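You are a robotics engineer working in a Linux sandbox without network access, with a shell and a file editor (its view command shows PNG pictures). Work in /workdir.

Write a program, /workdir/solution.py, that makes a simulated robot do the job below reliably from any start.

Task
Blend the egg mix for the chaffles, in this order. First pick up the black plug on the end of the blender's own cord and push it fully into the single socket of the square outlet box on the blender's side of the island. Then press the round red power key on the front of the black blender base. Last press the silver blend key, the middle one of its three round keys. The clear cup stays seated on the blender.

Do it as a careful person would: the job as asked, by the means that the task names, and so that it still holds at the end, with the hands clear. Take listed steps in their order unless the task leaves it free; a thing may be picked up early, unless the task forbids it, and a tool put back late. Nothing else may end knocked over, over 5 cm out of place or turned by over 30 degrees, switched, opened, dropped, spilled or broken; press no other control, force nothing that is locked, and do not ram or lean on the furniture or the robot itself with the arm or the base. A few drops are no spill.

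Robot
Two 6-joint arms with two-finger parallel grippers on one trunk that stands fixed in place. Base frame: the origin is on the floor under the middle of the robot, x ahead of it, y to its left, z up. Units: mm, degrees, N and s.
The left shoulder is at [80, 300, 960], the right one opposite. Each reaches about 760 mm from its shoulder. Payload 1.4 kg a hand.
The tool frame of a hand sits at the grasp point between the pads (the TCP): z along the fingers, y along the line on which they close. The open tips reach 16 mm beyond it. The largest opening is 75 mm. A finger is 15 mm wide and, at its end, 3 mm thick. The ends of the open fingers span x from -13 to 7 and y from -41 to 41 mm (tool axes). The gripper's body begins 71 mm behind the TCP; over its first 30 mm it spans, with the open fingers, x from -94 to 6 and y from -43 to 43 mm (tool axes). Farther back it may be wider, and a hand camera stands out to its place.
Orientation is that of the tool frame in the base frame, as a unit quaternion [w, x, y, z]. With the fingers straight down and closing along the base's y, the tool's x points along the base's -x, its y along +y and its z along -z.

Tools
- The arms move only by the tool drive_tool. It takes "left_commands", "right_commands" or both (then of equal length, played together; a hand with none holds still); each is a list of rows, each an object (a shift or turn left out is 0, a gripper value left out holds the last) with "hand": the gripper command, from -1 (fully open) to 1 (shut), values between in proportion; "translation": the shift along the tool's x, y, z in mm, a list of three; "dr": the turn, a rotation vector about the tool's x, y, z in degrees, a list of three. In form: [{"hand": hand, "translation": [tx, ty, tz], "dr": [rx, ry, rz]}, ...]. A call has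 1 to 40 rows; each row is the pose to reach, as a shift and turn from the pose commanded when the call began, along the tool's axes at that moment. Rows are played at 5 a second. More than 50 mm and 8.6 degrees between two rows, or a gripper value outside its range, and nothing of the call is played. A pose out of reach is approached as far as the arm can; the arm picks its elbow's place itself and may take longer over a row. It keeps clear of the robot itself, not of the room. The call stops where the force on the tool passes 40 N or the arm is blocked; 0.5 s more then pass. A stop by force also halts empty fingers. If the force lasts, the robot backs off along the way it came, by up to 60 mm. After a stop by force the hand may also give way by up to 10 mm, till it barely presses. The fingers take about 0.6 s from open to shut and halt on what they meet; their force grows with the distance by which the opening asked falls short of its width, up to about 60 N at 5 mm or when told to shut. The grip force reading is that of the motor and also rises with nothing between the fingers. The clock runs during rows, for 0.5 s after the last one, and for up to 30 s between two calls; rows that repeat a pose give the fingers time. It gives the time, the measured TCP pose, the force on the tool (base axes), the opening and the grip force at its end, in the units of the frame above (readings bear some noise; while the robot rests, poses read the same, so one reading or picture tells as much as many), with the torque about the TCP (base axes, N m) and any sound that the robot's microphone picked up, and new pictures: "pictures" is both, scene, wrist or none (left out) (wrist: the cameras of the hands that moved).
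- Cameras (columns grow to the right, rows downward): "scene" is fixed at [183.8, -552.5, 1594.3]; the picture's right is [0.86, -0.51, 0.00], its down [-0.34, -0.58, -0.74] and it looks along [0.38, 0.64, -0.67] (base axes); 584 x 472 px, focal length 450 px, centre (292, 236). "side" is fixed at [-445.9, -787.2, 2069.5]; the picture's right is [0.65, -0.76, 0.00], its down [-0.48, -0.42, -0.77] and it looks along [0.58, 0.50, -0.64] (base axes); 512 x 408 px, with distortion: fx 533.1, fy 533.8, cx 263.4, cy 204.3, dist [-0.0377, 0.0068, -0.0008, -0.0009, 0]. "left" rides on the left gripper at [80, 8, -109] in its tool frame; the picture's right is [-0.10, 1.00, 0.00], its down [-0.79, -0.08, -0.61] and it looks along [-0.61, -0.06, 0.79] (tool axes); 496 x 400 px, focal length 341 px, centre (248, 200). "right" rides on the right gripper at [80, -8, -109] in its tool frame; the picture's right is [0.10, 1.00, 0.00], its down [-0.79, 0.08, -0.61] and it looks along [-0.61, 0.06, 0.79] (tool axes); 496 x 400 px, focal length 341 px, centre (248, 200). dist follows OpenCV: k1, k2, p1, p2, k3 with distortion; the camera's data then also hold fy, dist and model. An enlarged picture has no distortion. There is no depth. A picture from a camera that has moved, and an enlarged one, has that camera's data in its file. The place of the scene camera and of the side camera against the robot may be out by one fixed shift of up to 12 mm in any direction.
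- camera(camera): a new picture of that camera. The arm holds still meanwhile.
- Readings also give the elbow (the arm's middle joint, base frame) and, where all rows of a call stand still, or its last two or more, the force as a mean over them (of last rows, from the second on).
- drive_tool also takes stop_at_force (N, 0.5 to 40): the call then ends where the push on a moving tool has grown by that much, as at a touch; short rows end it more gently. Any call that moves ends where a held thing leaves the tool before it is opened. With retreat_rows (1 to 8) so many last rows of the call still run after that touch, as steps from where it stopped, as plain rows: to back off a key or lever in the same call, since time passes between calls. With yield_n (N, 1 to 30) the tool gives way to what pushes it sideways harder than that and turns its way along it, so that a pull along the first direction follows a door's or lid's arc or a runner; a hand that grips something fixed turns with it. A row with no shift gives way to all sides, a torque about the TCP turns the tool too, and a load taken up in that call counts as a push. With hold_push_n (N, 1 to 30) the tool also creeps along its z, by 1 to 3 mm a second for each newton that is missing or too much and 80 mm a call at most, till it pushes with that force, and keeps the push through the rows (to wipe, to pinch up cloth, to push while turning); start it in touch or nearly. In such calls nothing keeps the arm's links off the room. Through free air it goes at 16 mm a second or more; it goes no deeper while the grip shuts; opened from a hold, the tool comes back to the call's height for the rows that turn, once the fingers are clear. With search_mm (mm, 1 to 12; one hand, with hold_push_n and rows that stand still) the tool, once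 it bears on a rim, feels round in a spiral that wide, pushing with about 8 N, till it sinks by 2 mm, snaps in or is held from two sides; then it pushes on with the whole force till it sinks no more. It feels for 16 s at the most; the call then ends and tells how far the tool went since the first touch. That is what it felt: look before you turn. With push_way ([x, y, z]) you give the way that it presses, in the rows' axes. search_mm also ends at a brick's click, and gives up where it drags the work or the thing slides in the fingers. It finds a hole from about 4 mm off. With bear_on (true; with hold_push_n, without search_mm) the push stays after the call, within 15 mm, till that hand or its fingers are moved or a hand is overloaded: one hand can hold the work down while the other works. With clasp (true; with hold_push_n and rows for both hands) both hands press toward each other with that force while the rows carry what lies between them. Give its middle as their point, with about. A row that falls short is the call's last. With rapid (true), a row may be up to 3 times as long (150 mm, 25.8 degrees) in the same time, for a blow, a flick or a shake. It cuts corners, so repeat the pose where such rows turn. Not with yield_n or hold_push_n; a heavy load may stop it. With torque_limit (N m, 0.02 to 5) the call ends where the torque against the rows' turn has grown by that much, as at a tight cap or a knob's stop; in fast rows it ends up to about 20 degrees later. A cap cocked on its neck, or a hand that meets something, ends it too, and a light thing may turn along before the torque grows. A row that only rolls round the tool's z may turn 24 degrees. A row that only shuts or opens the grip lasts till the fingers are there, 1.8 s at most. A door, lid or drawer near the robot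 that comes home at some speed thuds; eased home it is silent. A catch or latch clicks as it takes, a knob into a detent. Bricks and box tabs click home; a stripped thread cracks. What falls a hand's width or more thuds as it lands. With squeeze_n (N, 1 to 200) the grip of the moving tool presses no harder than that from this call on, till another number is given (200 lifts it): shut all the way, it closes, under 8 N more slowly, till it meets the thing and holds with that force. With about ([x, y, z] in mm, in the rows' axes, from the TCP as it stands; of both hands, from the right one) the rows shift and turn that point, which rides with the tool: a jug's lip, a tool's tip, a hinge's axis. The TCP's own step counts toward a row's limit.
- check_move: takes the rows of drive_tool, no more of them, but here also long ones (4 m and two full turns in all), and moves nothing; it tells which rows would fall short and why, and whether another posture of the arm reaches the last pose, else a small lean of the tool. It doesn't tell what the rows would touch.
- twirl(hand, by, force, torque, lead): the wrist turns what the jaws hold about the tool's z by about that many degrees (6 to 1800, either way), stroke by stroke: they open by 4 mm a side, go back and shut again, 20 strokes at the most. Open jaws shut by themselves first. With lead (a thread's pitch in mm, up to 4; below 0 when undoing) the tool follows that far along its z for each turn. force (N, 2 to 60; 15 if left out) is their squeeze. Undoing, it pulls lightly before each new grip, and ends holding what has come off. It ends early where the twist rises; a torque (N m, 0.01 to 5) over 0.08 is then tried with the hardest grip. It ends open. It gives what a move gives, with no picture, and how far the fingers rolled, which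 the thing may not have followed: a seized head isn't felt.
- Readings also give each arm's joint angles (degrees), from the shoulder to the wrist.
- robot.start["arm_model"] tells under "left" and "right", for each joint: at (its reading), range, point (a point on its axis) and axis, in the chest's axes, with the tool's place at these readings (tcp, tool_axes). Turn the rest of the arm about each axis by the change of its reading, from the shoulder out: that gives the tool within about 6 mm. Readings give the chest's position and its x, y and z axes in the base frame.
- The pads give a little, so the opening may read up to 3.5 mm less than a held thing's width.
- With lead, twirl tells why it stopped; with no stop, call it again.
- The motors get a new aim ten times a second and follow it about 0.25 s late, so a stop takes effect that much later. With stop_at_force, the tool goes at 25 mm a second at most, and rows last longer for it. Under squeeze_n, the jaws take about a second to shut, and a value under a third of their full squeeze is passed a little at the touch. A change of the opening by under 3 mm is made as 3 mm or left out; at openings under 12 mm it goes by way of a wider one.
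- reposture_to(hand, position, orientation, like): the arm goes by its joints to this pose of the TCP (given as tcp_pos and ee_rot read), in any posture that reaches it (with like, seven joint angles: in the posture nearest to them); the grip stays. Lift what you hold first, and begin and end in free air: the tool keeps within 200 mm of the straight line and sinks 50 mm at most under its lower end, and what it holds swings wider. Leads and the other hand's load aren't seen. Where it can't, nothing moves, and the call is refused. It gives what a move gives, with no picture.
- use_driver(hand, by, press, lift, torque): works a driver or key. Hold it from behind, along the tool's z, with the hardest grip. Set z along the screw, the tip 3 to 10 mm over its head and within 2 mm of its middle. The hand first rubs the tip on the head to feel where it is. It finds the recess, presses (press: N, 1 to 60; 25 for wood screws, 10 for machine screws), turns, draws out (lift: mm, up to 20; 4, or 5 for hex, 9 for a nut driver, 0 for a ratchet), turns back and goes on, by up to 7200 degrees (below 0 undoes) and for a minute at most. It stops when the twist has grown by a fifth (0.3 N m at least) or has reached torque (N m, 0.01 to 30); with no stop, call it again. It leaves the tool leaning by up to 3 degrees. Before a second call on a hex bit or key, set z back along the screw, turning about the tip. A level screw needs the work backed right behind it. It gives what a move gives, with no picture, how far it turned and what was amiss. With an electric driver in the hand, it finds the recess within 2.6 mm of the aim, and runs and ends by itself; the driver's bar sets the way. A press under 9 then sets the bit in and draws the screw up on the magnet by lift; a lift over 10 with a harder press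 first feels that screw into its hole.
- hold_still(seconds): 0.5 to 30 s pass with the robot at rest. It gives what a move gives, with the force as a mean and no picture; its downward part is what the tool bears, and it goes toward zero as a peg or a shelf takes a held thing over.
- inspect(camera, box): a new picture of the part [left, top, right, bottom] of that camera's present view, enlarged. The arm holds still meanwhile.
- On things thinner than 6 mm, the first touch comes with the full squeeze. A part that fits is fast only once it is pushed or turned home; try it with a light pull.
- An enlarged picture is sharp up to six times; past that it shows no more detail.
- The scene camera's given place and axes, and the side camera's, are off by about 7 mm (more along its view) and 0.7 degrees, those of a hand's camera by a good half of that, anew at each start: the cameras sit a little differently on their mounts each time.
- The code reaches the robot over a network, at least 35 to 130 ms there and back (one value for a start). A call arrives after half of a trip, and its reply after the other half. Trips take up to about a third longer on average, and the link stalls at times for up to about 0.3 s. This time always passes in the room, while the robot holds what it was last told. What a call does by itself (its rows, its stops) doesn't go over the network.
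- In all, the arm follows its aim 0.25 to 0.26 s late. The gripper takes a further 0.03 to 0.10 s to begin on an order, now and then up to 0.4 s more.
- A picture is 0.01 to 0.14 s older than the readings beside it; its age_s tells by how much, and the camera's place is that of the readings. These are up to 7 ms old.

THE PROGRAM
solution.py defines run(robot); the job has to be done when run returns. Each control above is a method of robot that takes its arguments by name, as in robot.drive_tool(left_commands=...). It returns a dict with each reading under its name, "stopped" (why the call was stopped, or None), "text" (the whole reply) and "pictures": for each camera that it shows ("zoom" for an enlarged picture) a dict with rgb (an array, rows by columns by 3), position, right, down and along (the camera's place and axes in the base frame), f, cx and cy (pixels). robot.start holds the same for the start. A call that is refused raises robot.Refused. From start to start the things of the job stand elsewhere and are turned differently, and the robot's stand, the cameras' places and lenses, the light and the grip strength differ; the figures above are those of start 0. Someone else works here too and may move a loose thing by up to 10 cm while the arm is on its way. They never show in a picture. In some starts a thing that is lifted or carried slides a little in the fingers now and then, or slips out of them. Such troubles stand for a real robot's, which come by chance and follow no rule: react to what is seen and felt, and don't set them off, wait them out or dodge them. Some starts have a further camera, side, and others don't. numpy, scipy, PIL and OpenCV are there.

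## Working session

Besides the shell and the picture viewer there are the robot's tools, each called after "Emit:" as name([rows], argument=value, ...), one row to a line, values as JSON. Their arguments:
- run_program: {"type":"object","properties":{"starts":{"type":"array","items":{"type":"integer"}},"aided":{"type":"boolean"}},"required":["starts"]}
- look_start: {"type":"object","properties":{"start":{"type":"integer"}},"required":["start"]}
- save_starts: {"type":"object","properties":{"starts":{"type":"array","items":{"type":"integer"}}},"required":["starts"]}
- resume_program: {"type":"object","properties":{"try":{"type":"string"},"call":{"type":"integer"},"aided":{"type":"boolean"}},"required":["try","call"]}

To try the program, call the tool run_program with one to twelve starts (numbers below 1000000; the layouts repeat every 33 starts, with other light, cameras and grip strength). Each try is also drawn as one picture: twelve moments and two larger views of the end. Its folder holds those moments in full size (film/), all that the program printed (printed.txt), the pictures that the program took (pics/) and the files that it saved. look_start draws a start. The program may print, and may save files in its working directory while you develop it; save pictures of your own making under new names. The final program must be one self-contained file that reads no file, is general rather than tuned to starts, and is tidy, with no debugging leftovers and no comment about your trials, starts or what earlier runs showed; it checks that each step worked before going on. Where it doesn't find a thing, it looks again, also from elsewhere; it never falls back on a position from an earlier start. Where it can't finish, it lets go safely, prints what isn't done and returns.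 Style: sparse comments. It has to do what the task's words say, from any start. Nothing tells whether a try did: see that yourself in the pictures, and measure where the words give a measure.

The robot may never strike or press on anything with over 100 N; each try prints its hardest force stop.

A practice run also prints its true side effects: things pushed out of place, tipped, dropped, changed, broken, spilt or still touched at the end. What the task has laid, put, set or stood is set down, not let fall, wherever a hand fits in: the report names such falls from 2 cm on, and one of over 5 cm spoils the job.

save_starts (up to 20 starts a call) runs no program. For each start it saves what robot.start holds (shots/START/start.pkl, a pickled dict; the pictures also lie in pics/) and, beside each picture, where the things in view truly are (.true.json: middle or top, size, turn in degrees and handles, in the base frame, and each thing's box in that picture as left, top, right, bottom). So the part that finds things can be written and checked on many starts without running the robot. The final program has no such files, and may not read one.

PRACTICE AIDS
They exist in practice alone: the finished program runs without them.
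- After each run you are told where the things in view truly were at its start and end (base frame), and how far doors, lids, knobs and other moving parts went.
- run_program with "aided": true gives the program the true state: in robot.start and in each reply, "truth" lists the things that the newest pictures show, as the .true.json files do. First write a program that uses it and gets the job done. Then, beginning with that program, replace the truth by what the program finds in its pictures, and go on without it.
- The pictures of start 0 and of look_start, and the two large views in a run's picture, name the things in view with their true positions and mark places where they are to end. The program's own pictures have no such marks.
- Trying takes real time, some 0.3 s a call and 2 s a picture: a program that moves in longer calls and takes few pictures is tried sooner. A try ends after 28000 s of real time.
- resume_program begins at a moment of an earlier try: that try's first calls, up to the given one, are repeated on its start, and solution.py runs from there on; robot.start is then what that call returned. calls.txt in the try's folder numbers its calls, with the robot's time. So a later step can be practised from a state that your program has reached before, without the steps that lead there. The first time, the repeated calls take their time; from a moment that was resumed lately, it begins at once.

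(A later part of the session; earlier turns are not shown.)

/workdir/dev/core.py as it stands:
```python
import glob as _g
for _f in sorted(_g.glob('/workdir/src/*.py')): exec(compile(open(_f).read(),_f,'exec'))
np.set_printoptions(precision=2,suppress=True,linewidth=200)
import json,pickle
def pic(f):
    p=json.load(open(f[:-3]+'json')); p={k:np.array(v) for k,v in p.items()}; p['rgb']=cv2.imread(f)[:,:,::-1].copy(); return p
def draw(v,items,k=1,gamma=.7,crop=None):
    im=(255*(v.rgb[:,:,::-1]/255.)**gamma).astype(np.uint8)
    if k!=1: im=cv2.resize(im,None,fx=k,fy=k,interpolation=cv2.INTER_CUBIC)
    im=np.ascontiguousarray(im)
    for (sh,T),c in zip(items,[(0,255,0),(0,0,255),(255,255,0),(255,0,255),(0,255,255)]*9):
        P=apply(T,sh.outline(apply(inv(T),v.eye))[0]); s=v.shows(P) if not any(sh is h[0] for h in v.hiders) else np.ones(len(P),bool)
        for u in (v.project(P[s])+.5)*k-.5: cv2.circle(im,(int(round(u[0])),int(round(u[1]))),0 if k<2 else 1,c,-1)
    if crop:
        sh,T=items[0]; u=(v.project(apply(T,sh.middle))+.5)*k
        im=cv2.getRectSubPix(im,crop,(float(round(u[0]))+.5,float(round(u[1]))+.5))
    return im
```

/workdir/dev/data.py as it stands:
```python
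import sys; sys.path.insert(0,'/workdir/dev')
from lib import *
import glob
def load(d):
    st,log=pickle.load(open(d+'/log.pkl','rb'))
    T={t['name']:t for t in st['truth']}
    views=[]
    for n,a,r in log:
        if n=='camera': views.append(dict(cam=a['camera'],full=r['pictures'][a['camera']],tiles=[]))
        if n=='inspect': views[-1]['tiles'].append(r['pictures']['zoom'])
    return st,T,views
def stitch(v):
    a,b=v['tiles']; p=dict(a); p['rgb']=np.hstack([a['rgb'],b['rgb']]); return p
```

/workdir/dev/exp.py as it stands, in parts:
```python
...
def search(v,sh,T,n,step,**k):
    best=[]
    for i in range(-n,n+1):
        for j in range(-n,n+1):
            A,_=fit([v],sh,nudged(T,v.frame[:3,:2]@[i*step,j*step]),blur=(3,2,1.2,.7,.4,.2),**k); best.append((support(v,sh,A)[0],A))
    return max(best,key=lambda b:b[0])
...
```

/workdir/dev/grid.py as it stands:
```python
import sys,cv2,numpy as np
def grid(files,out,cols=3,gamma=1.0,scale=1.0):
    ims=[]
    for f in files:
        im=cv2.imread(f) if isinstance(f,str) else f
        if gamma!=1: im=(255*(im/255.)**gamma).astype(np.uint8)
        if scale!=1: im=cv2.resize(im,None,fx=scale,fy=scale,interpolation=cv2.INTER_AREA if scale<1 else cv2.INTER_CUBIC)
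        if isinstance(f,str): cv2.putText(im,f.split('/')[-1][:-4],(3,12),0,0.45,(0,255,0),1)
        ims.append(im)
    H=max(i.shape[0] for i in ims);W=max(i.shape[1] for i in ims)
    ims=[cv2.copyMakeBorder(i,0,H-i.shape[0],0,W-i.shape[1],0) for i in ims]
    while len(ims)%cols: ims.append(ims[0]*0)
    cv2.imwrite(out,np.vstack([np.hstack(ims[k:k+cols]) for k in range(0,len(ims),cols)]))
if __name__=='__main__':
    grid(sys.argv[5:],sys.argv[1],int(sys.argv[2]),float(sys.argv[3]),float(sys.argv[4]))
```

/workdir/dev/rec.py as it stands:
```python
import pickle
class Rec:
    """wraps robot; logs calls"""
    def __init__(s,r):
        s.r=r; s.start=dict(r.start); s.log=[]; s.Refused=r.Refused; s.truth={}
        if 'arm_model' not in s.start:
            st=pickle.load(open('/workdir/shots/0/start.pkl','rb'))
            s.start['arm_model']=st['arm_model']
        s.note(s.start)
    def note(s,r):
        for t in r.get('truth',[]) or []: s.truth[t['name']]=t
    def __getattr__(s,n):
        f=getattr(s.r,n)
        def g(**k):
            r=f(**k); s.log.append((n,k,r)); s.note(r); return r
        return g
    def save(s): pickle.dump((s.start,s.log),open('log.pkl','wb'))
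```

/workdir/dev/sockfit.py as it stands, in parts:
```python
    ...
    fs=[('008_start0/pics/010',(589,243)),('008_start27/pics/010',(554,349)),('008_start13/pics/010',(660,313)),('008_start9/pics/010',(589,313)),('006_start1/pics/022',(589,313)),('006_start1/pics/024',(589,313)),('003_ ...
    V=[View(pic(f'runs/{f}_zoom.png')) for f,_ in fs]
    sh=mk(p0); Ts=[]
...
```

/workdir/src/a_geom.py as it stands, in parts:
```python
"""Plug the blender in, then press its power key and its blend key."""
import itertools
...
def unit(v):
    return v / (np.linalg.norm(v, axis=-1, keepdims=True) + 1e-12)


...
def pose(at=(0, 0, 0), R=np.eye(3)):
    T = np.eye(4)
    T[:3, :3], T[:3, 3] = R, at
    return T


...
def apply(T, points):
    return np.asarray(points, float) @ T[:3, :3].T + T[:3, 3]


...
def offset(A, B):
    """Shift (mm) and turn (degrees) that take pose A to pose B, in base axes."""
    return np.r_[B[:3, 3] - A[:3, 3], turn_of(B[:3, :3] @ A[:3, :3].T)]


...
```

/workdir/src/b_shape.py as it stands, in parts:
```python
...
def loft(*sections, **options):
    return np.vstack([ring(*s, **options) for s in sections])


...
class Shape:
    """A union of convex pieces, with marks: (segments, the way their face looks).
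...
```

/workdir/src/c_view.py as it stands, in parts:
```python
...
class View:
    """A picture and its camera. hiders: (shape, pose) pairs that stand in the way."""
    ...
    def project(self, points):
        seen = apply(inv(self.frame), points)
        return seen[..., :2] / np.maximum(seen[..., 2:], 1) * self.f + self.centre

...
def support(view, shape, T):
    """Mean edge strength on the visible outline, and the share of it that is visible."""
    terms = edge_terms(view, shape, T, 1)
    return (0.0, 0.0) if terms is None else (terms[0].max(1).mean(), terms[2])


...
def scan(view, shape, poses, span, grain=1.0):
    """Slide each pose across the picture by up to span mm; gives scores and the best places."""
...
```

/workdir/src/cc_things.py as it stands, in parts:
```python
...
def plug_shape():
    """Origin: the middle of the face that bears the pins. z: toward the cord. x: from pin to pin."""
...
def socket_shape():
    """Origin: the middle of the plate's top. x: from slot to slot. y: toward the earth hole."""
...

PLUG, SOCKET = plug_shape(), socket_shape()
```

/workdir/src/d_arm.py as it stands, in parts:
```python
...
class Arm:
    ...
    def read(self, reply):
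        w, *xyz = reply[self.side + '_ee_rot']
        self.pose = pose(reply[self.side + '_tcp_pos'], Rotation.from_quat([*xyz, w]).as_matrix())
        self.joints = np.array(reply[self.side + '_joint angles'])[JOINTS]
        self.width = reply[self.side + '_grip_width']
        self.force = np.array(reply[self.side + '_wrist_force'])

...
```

View /workdir/view/a.png

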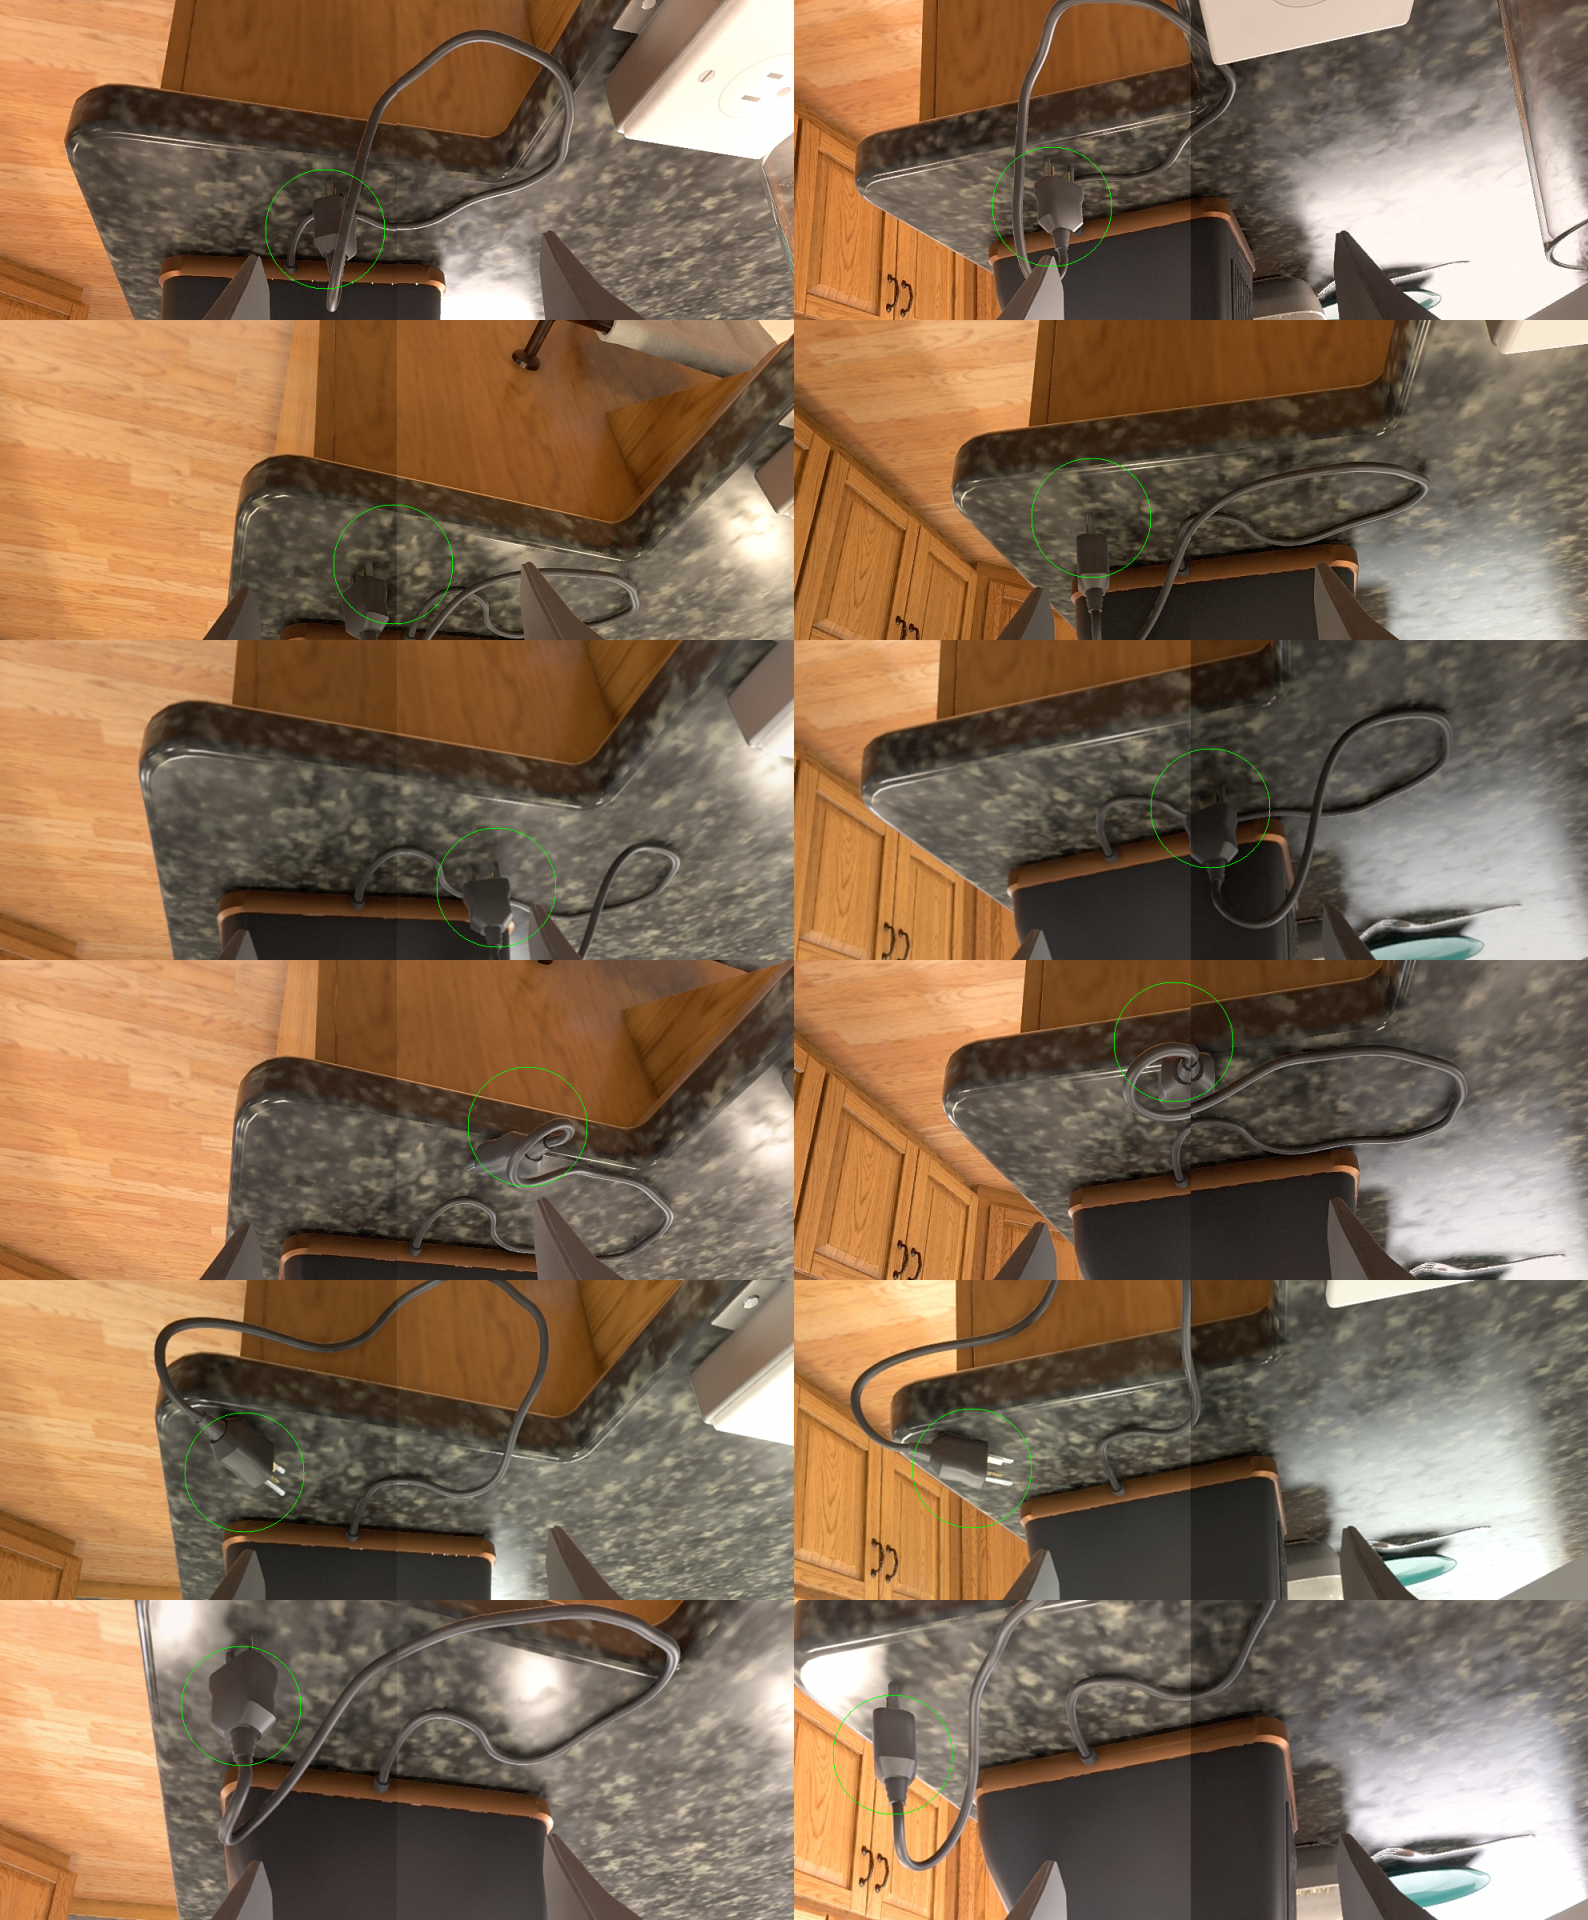

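```bash
cd /workdir; python - <<'E'
s=open('src/cc_things.py').read()
s=s.replace('''PLUG, SOCKET = plug_shape(), socket_shape()
''','''def finger_shape(width, margin=0):
    """Both fingers in the tool frame."""
    sections = [(16, -3.5, 5.3, 2), (-12.5, -25.9, 6, 7.5), (-53, -49, 7, 24), (-72, -55, 7, 28)]
    pieces = []
    for side in (-1, 1):
        rings = [[(x, side * (width / 2 + y), z + margin) for x, thick in ((back - margin, 2), (front + margin, t))
                  for y in (-margin, thick + margin)] for z, back, front, t in sections]
        pieces += [np.vstack(rings[:2]), np.vstack(rings[1:])]
    return Shape(pieces, step=1.0, contrast=0.003, floor=-40)


def resting_poses():
    """The plug on its pins, on a flat side and on a narrow side, at every turn, over the origin."""
    leans = [(np.eye(3), 180), (rot(X * 68), 360), (rot(X * 90), 360), (rot(Y * 93), 360)]
    poses = []
    for lean, span in leans:
        for turn in range(0, span, 15):
            R = rot(Z * turn) @ lean
            middle = R @ PLUG.middle
            poses.append(pose([-middle[0], -middle[1], -(PLUG.corners @ R[2]).min()], R))
    return poses


PLUG, SOCKET = plug_shape(), socket_shape()
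PALM = Shape([loft((-62, 52, 60, 5), (-150, 52, 60, 5), at=(-43, 0))])
COUNTER, PLATE = 914, 959        # usual heights of a worktop and of an outlet box on it
''')
open('src/cc_things.py','w').write(s)
E
cat > dev/prep.py <<'E'
# true camera corrections and plug fits for the survey data
import sys; sys.path.insert(0,'/workdir/dev')
from exp import *
from data import load
out={}
for n in (0,2,3,5,9,13,15,17,18,26,27,28):
    st,log=pickle.load(open(f'runs/008_start{n}/log.pkl','rb')); T={t['name']:t for t in st['truth']}
    class R: start=st
    A={s:Arm(R,s) for s in('left','right')}; mount={}
    F=finger_shape(75)
    for s,a in A.items():
        v=View(st['pictures'][s]); sc,H=search(v,F,a.pose,1,5,trust=(4,.1)); mount[s]=(inv(H)@v.frame,inv(a.pose)@v.frame)
    views=[]
    for name,k,r in log:
        if name=='drive_tool':
            for a in A.values(): a.read(r)
        if name=='camera': views.append(dict(cam=k['camera'],tiles=[],hand=A[k['camera']].pose.copy(),q=A[k['camera']].joints.copy(),full=r['pictures'][k['camera']]))
        if name=='inspect': views[-1]['tiles'].append(r['pictures']['zoom'])
    S=pose(np.r_[T['socket']['centre'][:2],959],rot(Z*-45))
    def mk(d,p):
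        v=View(p); v.frame=d['hand']@mount[d['cam']][0]; v.hiders=[(finger_shape(75,1.5),d['hand'])]; return v
    d=views[1]; v=mk(d,d['tiles'][0]); sc,Sf=search(v,SOCKET,S,5,5,trust=(15,3))
    C=inv(d['hand'])@S@inv(Sf)@d['hand']
    print(n,'sock %.2f'%sc,offset(d['hand'],d['hand']@C),offset(pose(),mount['left'][0]@inv(mount['left'][1]))[:3],T['blender plug']['centre'],T['blender plug']['yaw'],T['blender plug']['tilt'],flush=True)
    out[n]=dict(T=T,views=views,mount=mount,C=C,S=S,Sf=Sf)
pickle.dump(out,open('dev/survey.pkl','wb'))
E
time python dev/prep.py
```

```text
0 sock 0.88 [ 0.5  0.1  0.7  0.4  0.2 -2.6] [-1.6 -1.4 -2.6] [582.0, 13.0, 947.0] -12.0 0
2 sock 0.90 [-1.1 -1.4 -8.  -0.4  4.1  1.9] [ 1.3 -0.  -0.1] [597.0, 56.0, 947.0] -122.0 5
3 sock 0.86 [ -1.4   0.2 -10.6   1.8   5.    0.9] [ 2.4  1.8 -6. ] [586.0, 47.0, 947.0] 116.0 5
5 sock 0.91 [-0.6 -0.4  2.2 -2.1 -0.5  1.1] [-1.  -1.5  4. ] [516.0, 18.0, 947.0] -158.0 5
9 sock 0.89 [-1.6 -1.1 -1.3  1.7  1.4 -1.2] [5.8 1.9 3.2] [655.0, 96.0, 948.0] -114.0 0
13 sock 0.52 [ 2.4 -0.6 -2.7  0.3  1.1  0.1] [-4.8  0.3 -5.8] [669.0, 80.0, 947.0] -31.0 1
15 sock 0.78 [-2.2 -0.2 -6.1  0.8  3.5  0.5] [-0.7  0.7 -1.1] [600.0, 139.0, 929.0] 33.0 67
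17 sock 0.81 [-0.8  0.7  2.6  0.1 -1.2  0.1] [-1.   2.7  2.2] [640.0, 163.0, 928.0] 53.0 67
18 sock 0.77 [ 0.3 -0.5  4.2  0.2 -2.1  0. ] [-2.4 -1.5  4.5] [540.0, -25.0, 929.0] 129.0 95
26 sock 0.70 [ 0.8 -0.3  2.5 -0.9 -1.2  1. ] [ 0.7 -1.5 -2.9] [581.0, -32.0, 947.0] -154.0 1
27 sock 0.96 [-0.1 -0.   1.2 -0.6 -0.4  0.2] [-1.4 -1.6 -1.2] [481.0, 32.0, 947.0] 96.0 5
28 sock 0.83 [-1.2 -0.1  5.2  0.5 -1.9  1.2] [ 2.3  0.3 -4.7] [569.0, 7.0, 930.0] -109.0 93
real	1m32.260s
user	1m27.561s
sys	0m1.069s
```

```bash
cd /workdir; cat > dev/prep2.py <<'E'
import sys; sys.path.insert(0,'/workdir/dev')
from exp import *
from grid import grid
D=pickle.load(open('dev/survey.pkl','rb'))
FH=finger_shape(75,1.5)
def view(e,i,corr=True):
    d=e['views'][i]; a,b=d['tiles']; p=dict(a); p['rgb']=np.hstack([a['rgb'],b['rgb']])
    H=d['hand']@e['C'] if corr and d['cam']=='left' else d['hand']
    v=View(p); v.frame=H@e['mount'][d['cam']][0]; v.hiders=[(FH,H)]; return v
def truth(e):
    t=e['T']['blender plug']; c=np.array(t['centre']); out=[]
    if t['tilt']<20: Rs=[rot(Z*t['yaw'])]
    else: Rs=[r[:3,:3] for r in resting_poses()[12:]]
    return c,Rs
if __name__=='__main__':
    ims=[]
    for n,e in D.items():
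        e['plug']={}
        for i in(0,2,3):
            v=view(e,i); c,Rs=truth(e)
            P=[pose(c-R@[0,0,14.5]+v.ray(v.project(c))*d,R) for R in Rs for d in (-15,0,15)]
            sc,P=scan(v,PLUG,P,25)
            res=[]
            for k in np.argsort(-sc)[:6]:
                T=fit([v],PLUG,P[k],trust=(15,8))[0]; res.append((support(v,PLUG,T),T,sc[k]))
            s,T,s0=max(res,key=lambda r:r[0][0]*r[0][1]**.3)
            m=apply(T,[0,0,14.5]); e['plug'][i]=T
            print(n,i,'%.2f %.2f scan %.2f'%(*s,s0),v.frame[:3,:3].T@(m-c),'%.0f'%np.linalg.norm(c-v.eye))
            ims.append(draw(v,[(PLUG,T)],crop=(200,200)))
    pickle.dump(D,open('dev/survey.pkl','wb'))
    grid(ims,'view/a.png',9)
E
time python dev/prep2.py
```

```text
0 0 0.88 1.00 scan 0.49 [ 1.04 20.45 17.82] 414
0 2 0.79 1.00 scan 0.45 [-0.91  1.98 -1.02] 351
0 3 0.78 0.97 scan 0.48 [-2.82 -0.14 -2.28] 399
2 0 0.87 1.00 scan 0.39 [ 7.55 14.17 13.05] 441
2 2 0.73 0.89 scan 0.44 [-11.38   2.35  -4.52] 352
2 3 0.77 1.00 scan 0.50 [ 4.48 -2.18 -3.36] 357
3 0 0.74 1.00 scan 0.38 [ 4.09 20.16 14.97] 434
3 2 0.81 0.83 scan 0.44 [-11.43   0.51  -0.11] 358
3 3 0.84 1.00 scan 0.56 [ 7.06 -0.88  2.99] 368
5 0 0.81 1.00 scan 0.37 [ 1.19 17.69  8.71] 374
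5 2 0.82 1.00 scan 0.50 [-1.01  1.75  3.03] 304
5 3 0.86 1.00 scan 0.45 [-5.71 -1.18  4.1 ] 376
9 0 0.46 0.95 scan 0.28 [-23.55   4.34  38.55] 508
9 2 0.82 1.00 scan 0.53 [-5.29 -0.4   2.63] 382
9 3 0.83 1.00 scan 0.49 [ 2.89  4.03 -6.69] 366
13 0 0.92 1.00 scan 0.45 [  1.18 -19.3   19.99] 512
13 2 0.76 1.00 scan 0.46 [-4.97  1.79  3.79] 393
13 3 0.79 1.00 scan 0.41 [ 1.31  3.47 -7.6 ] 384
15 0 0.60 1.00 scan 0.27 [  7.14 -12.08 -19.34] 510
15 2 0.76 0.72 scan 0.36 [35.07 19.55 20.64] 346
15 3 0.76 1.00 scan 0.42 [8.3  3.04 3.29] 316
17 0 0.78 1.00 scan 0.42 [-16.88  -4.88  16.98] 557
17 2 0.71 1.00 scan 0.42 [ 3.58 -2.88  8.65] 365
17 3 0.71 1.00 scan 0.41 [-17.78   8.9   -0.41] 324
18 0 0.72 1.00 scan 0.39 [ -2.17 -20.21  -1.25] 372
18 2 0.82 1.00 scan 0.47 [ 1.29  0.8  -2.67] 355
18 3 0.85 1.00 scan 0.55 [-7.43  6.76  6.16] 419
26 0 0.81 1.00 scan 0.53 [-5.5  -1.89 17.79] 386
26 2 0.85 0.84 scan 0.50 [-1.91  2.34 -2.09] 379
26 3 0.82 1.00 scan 0.48 [-4.9   2.76  5.63] 434
27 0 0.85 1.00 scan 0.59 [3.04 1.91 7.21] 356
27 2 0.86 1.00 scan 0.56 [-4.28 -3.4   9.18] 286
27 3 0.93 1.00 scan 0.45 [-4.46 -0.27  4.64] 355
28 0 0.74 1.00 scan 0.33 [ 4.73 16.69 -2.29] 404
28 2 0.83 1.00 scan 0.39 [ 3.27  0.48 -6.25] 363
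28 3 0.83 1.00 scan 0.44 [-3.5  10.51  1.53] 413
real	0m34.693s
user	0m32.366s
sys	0m0.525s
```

View /workdir/view/a.png

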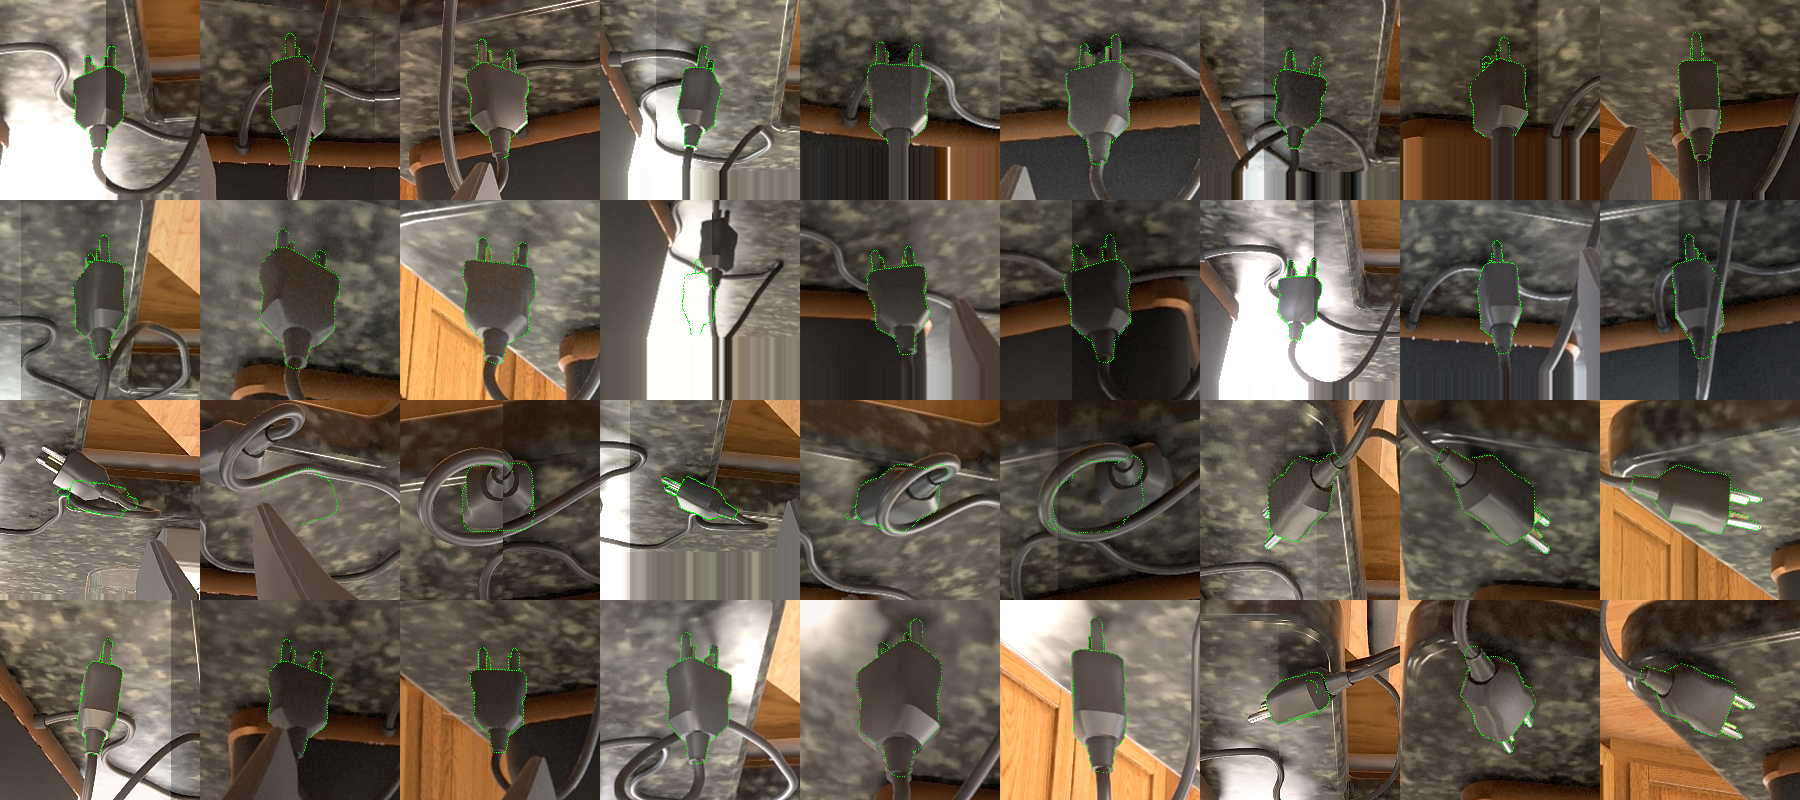

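```bash
cd /workdir; cat > dev/keyrect.py <<'E'
import sys; sys.path.insert(0,'/workdir/dev')
from exp import *
from grid import grid
D=pickle.load(open('dev/survey.pkl','rb'))
def rectify(v,T,ex,ey,k):
    g=np.stack(np.meshgrid(np.arange(-ex,ex,1/k)+.5/k,-np.arange(-ey,ey,1/k)-.5/k),-1); P=apply(T,np.dstack([g,0*g[...,0]]))
    im=cv2.remap(v.rgb[:,:,::-1],v.project(P).astype(np.float32),None,cv2.INTER_CUBIC)
    for t in range(-100,100,10):
        a=int((t+ex)*k); cv2.line(im,(a,0),(a,8),(0,255,0)); cv2.putText(im,str(t),(a-8,20),0,.35,(0,200,0))
        a=int((t+ey)*k); cv2.line(im,(0,a),(8,a),(0,255,0)); cv2.putText(im,str(-t),(10,a+4),0,.35,(0,200,0))
    return im
def kpose(T):
    z=-unit(np.array([.6,.69,-.4])); x=unit(np.cross(Z,z)); return pose(T['blend key']['handles'][0],np.c_[x,np.cross(z,x),z])
if __name__=='__main__':
    ims=[]
    for f in ('003_start1/pics/003','003_start1/pics/006'):
        ims.append(rectify(View(pic(f'runs/{f}_zoom.png')),kpose(D[2]['T']|{'blend key':{'handles':[[646,-112,1017]]}}),80,70,3.5))
    for n in(0,13,27,9):
        e=D[n]; d=e['views'][0]; v=View(d['full']); ims.append(rectify(v,kpose(e['T']),80,70,3.5))
    grid(ims,'view/a.png',3,gamma=.7)
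E
python dev/keyrect.py
```

```text
(no output)
```

View /workdir/view/a.png

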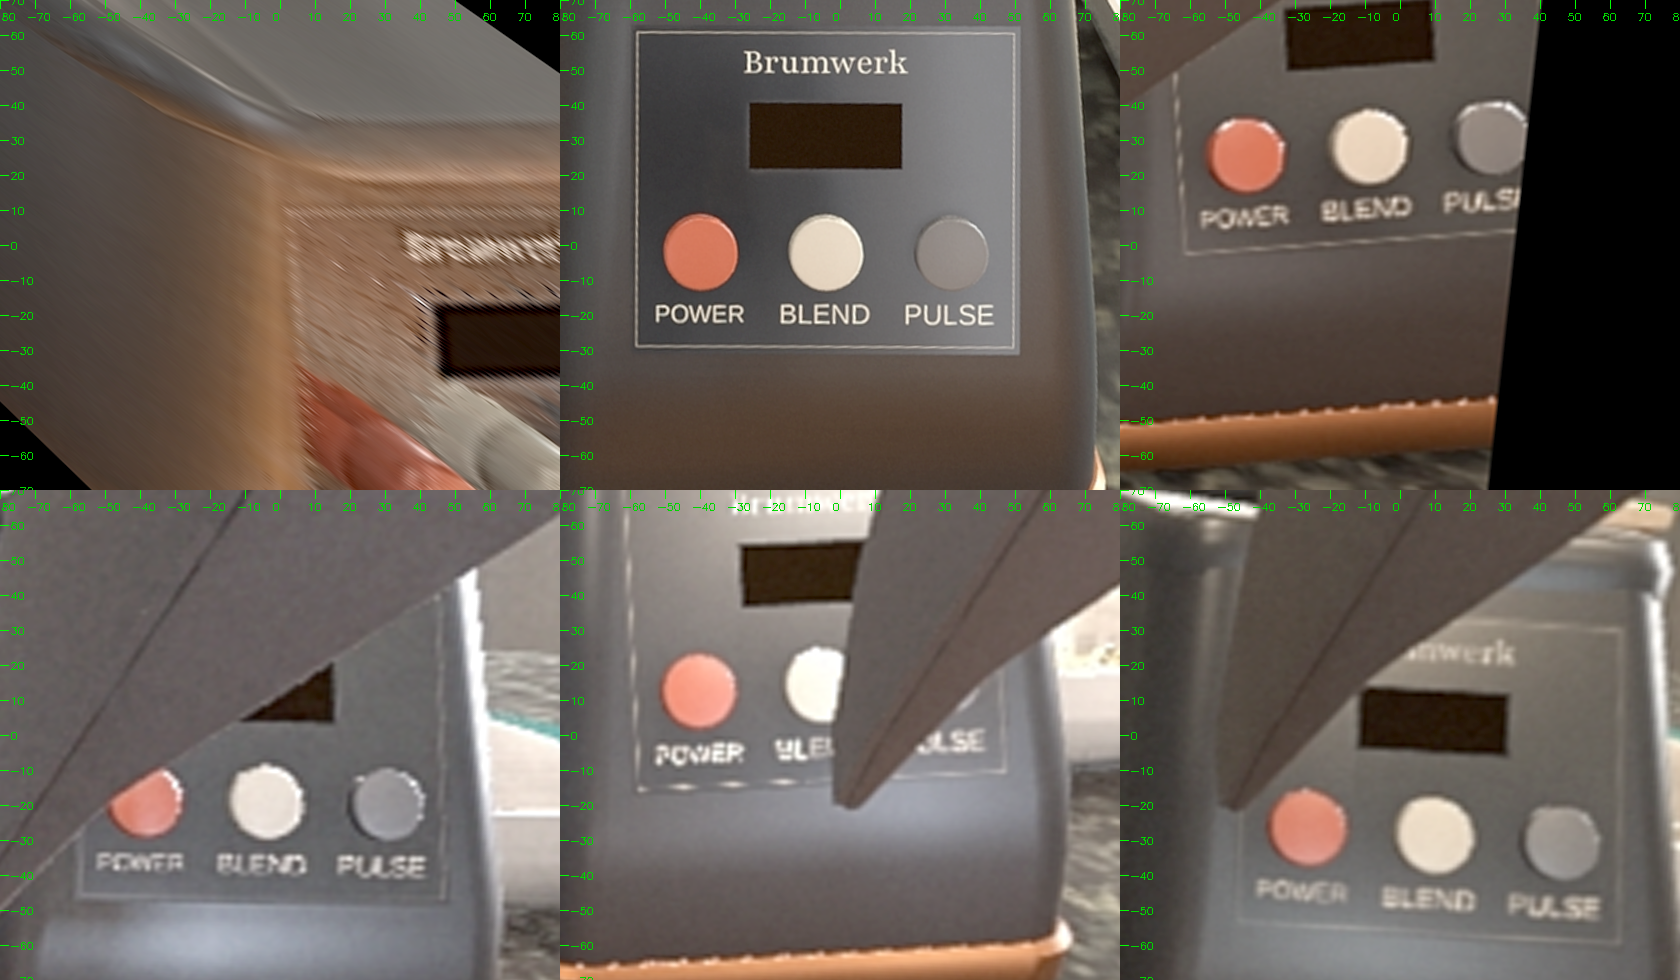

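```bash
cd /workdir; cat > dev/findplug.py <<'E'
import sys,time; sys.path.insert(0,'/workdir/dev')
import core
from exp import *
from grid import grid
from prep2 import view,D
REST=resting_poses()
for e in D.values():
    # register the right view through the truth
    if 'Cr' not in e:
        v=view(e,0); c=np.array(e['T']['blender plug']['centre']); sc,Sf=search(v,SOCKET,e['S'],5,7,trust=(20,3))
        e['Cr']=e['S']@inv(Sf); print(sc,offset(e['S'],Sf))
pickle.dump(D,open('dev/survey.pkl','wb'))
E
time python dev/findplug.py
```

```text
0.9870027 [ 1.99  6.66 13.44  0.65 -0.59  1.13]
0.7405362 [  8.51 -19.39 -31.36  -9.57  18.13  -0.4 ]
0.57298505 [ -8.71   6.48 -15.76   0.71  -0.97  -0.12]
0.76161134 [ 16.15 -28.91 -27.38 -10.02  16.73  -0.92]
0.6420852 [  8.25 -35.31  -5.28   0.72  -4.19  -4.81]
0.4779458 [-20.75  17.41 -18.83   0.2   -0.     0.26]
0.9842242 [  0.7  -20.23 -19.22  -5.97  -2.21  -1.18]
0.45205534 [ -0.08 -29.48 -45.32  -7.2    6.81  -2.07]
0.9699246 [ -0.23  -3.82 -25.29  -2.24   2.06   0.21]
0.77365947 [-1.64 -7.37 -6.31 -0.28  0.41 -0.6 ]
0.85211104 [-31.59  20.66 -25.4  -14.13  10.44  -0.49]
0.6459812 [-20.44  20.83 -18.45   1.08  -1.01   2.15]
real	0m38.980s
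user	0m37.864s
sys	0m0.363s
```

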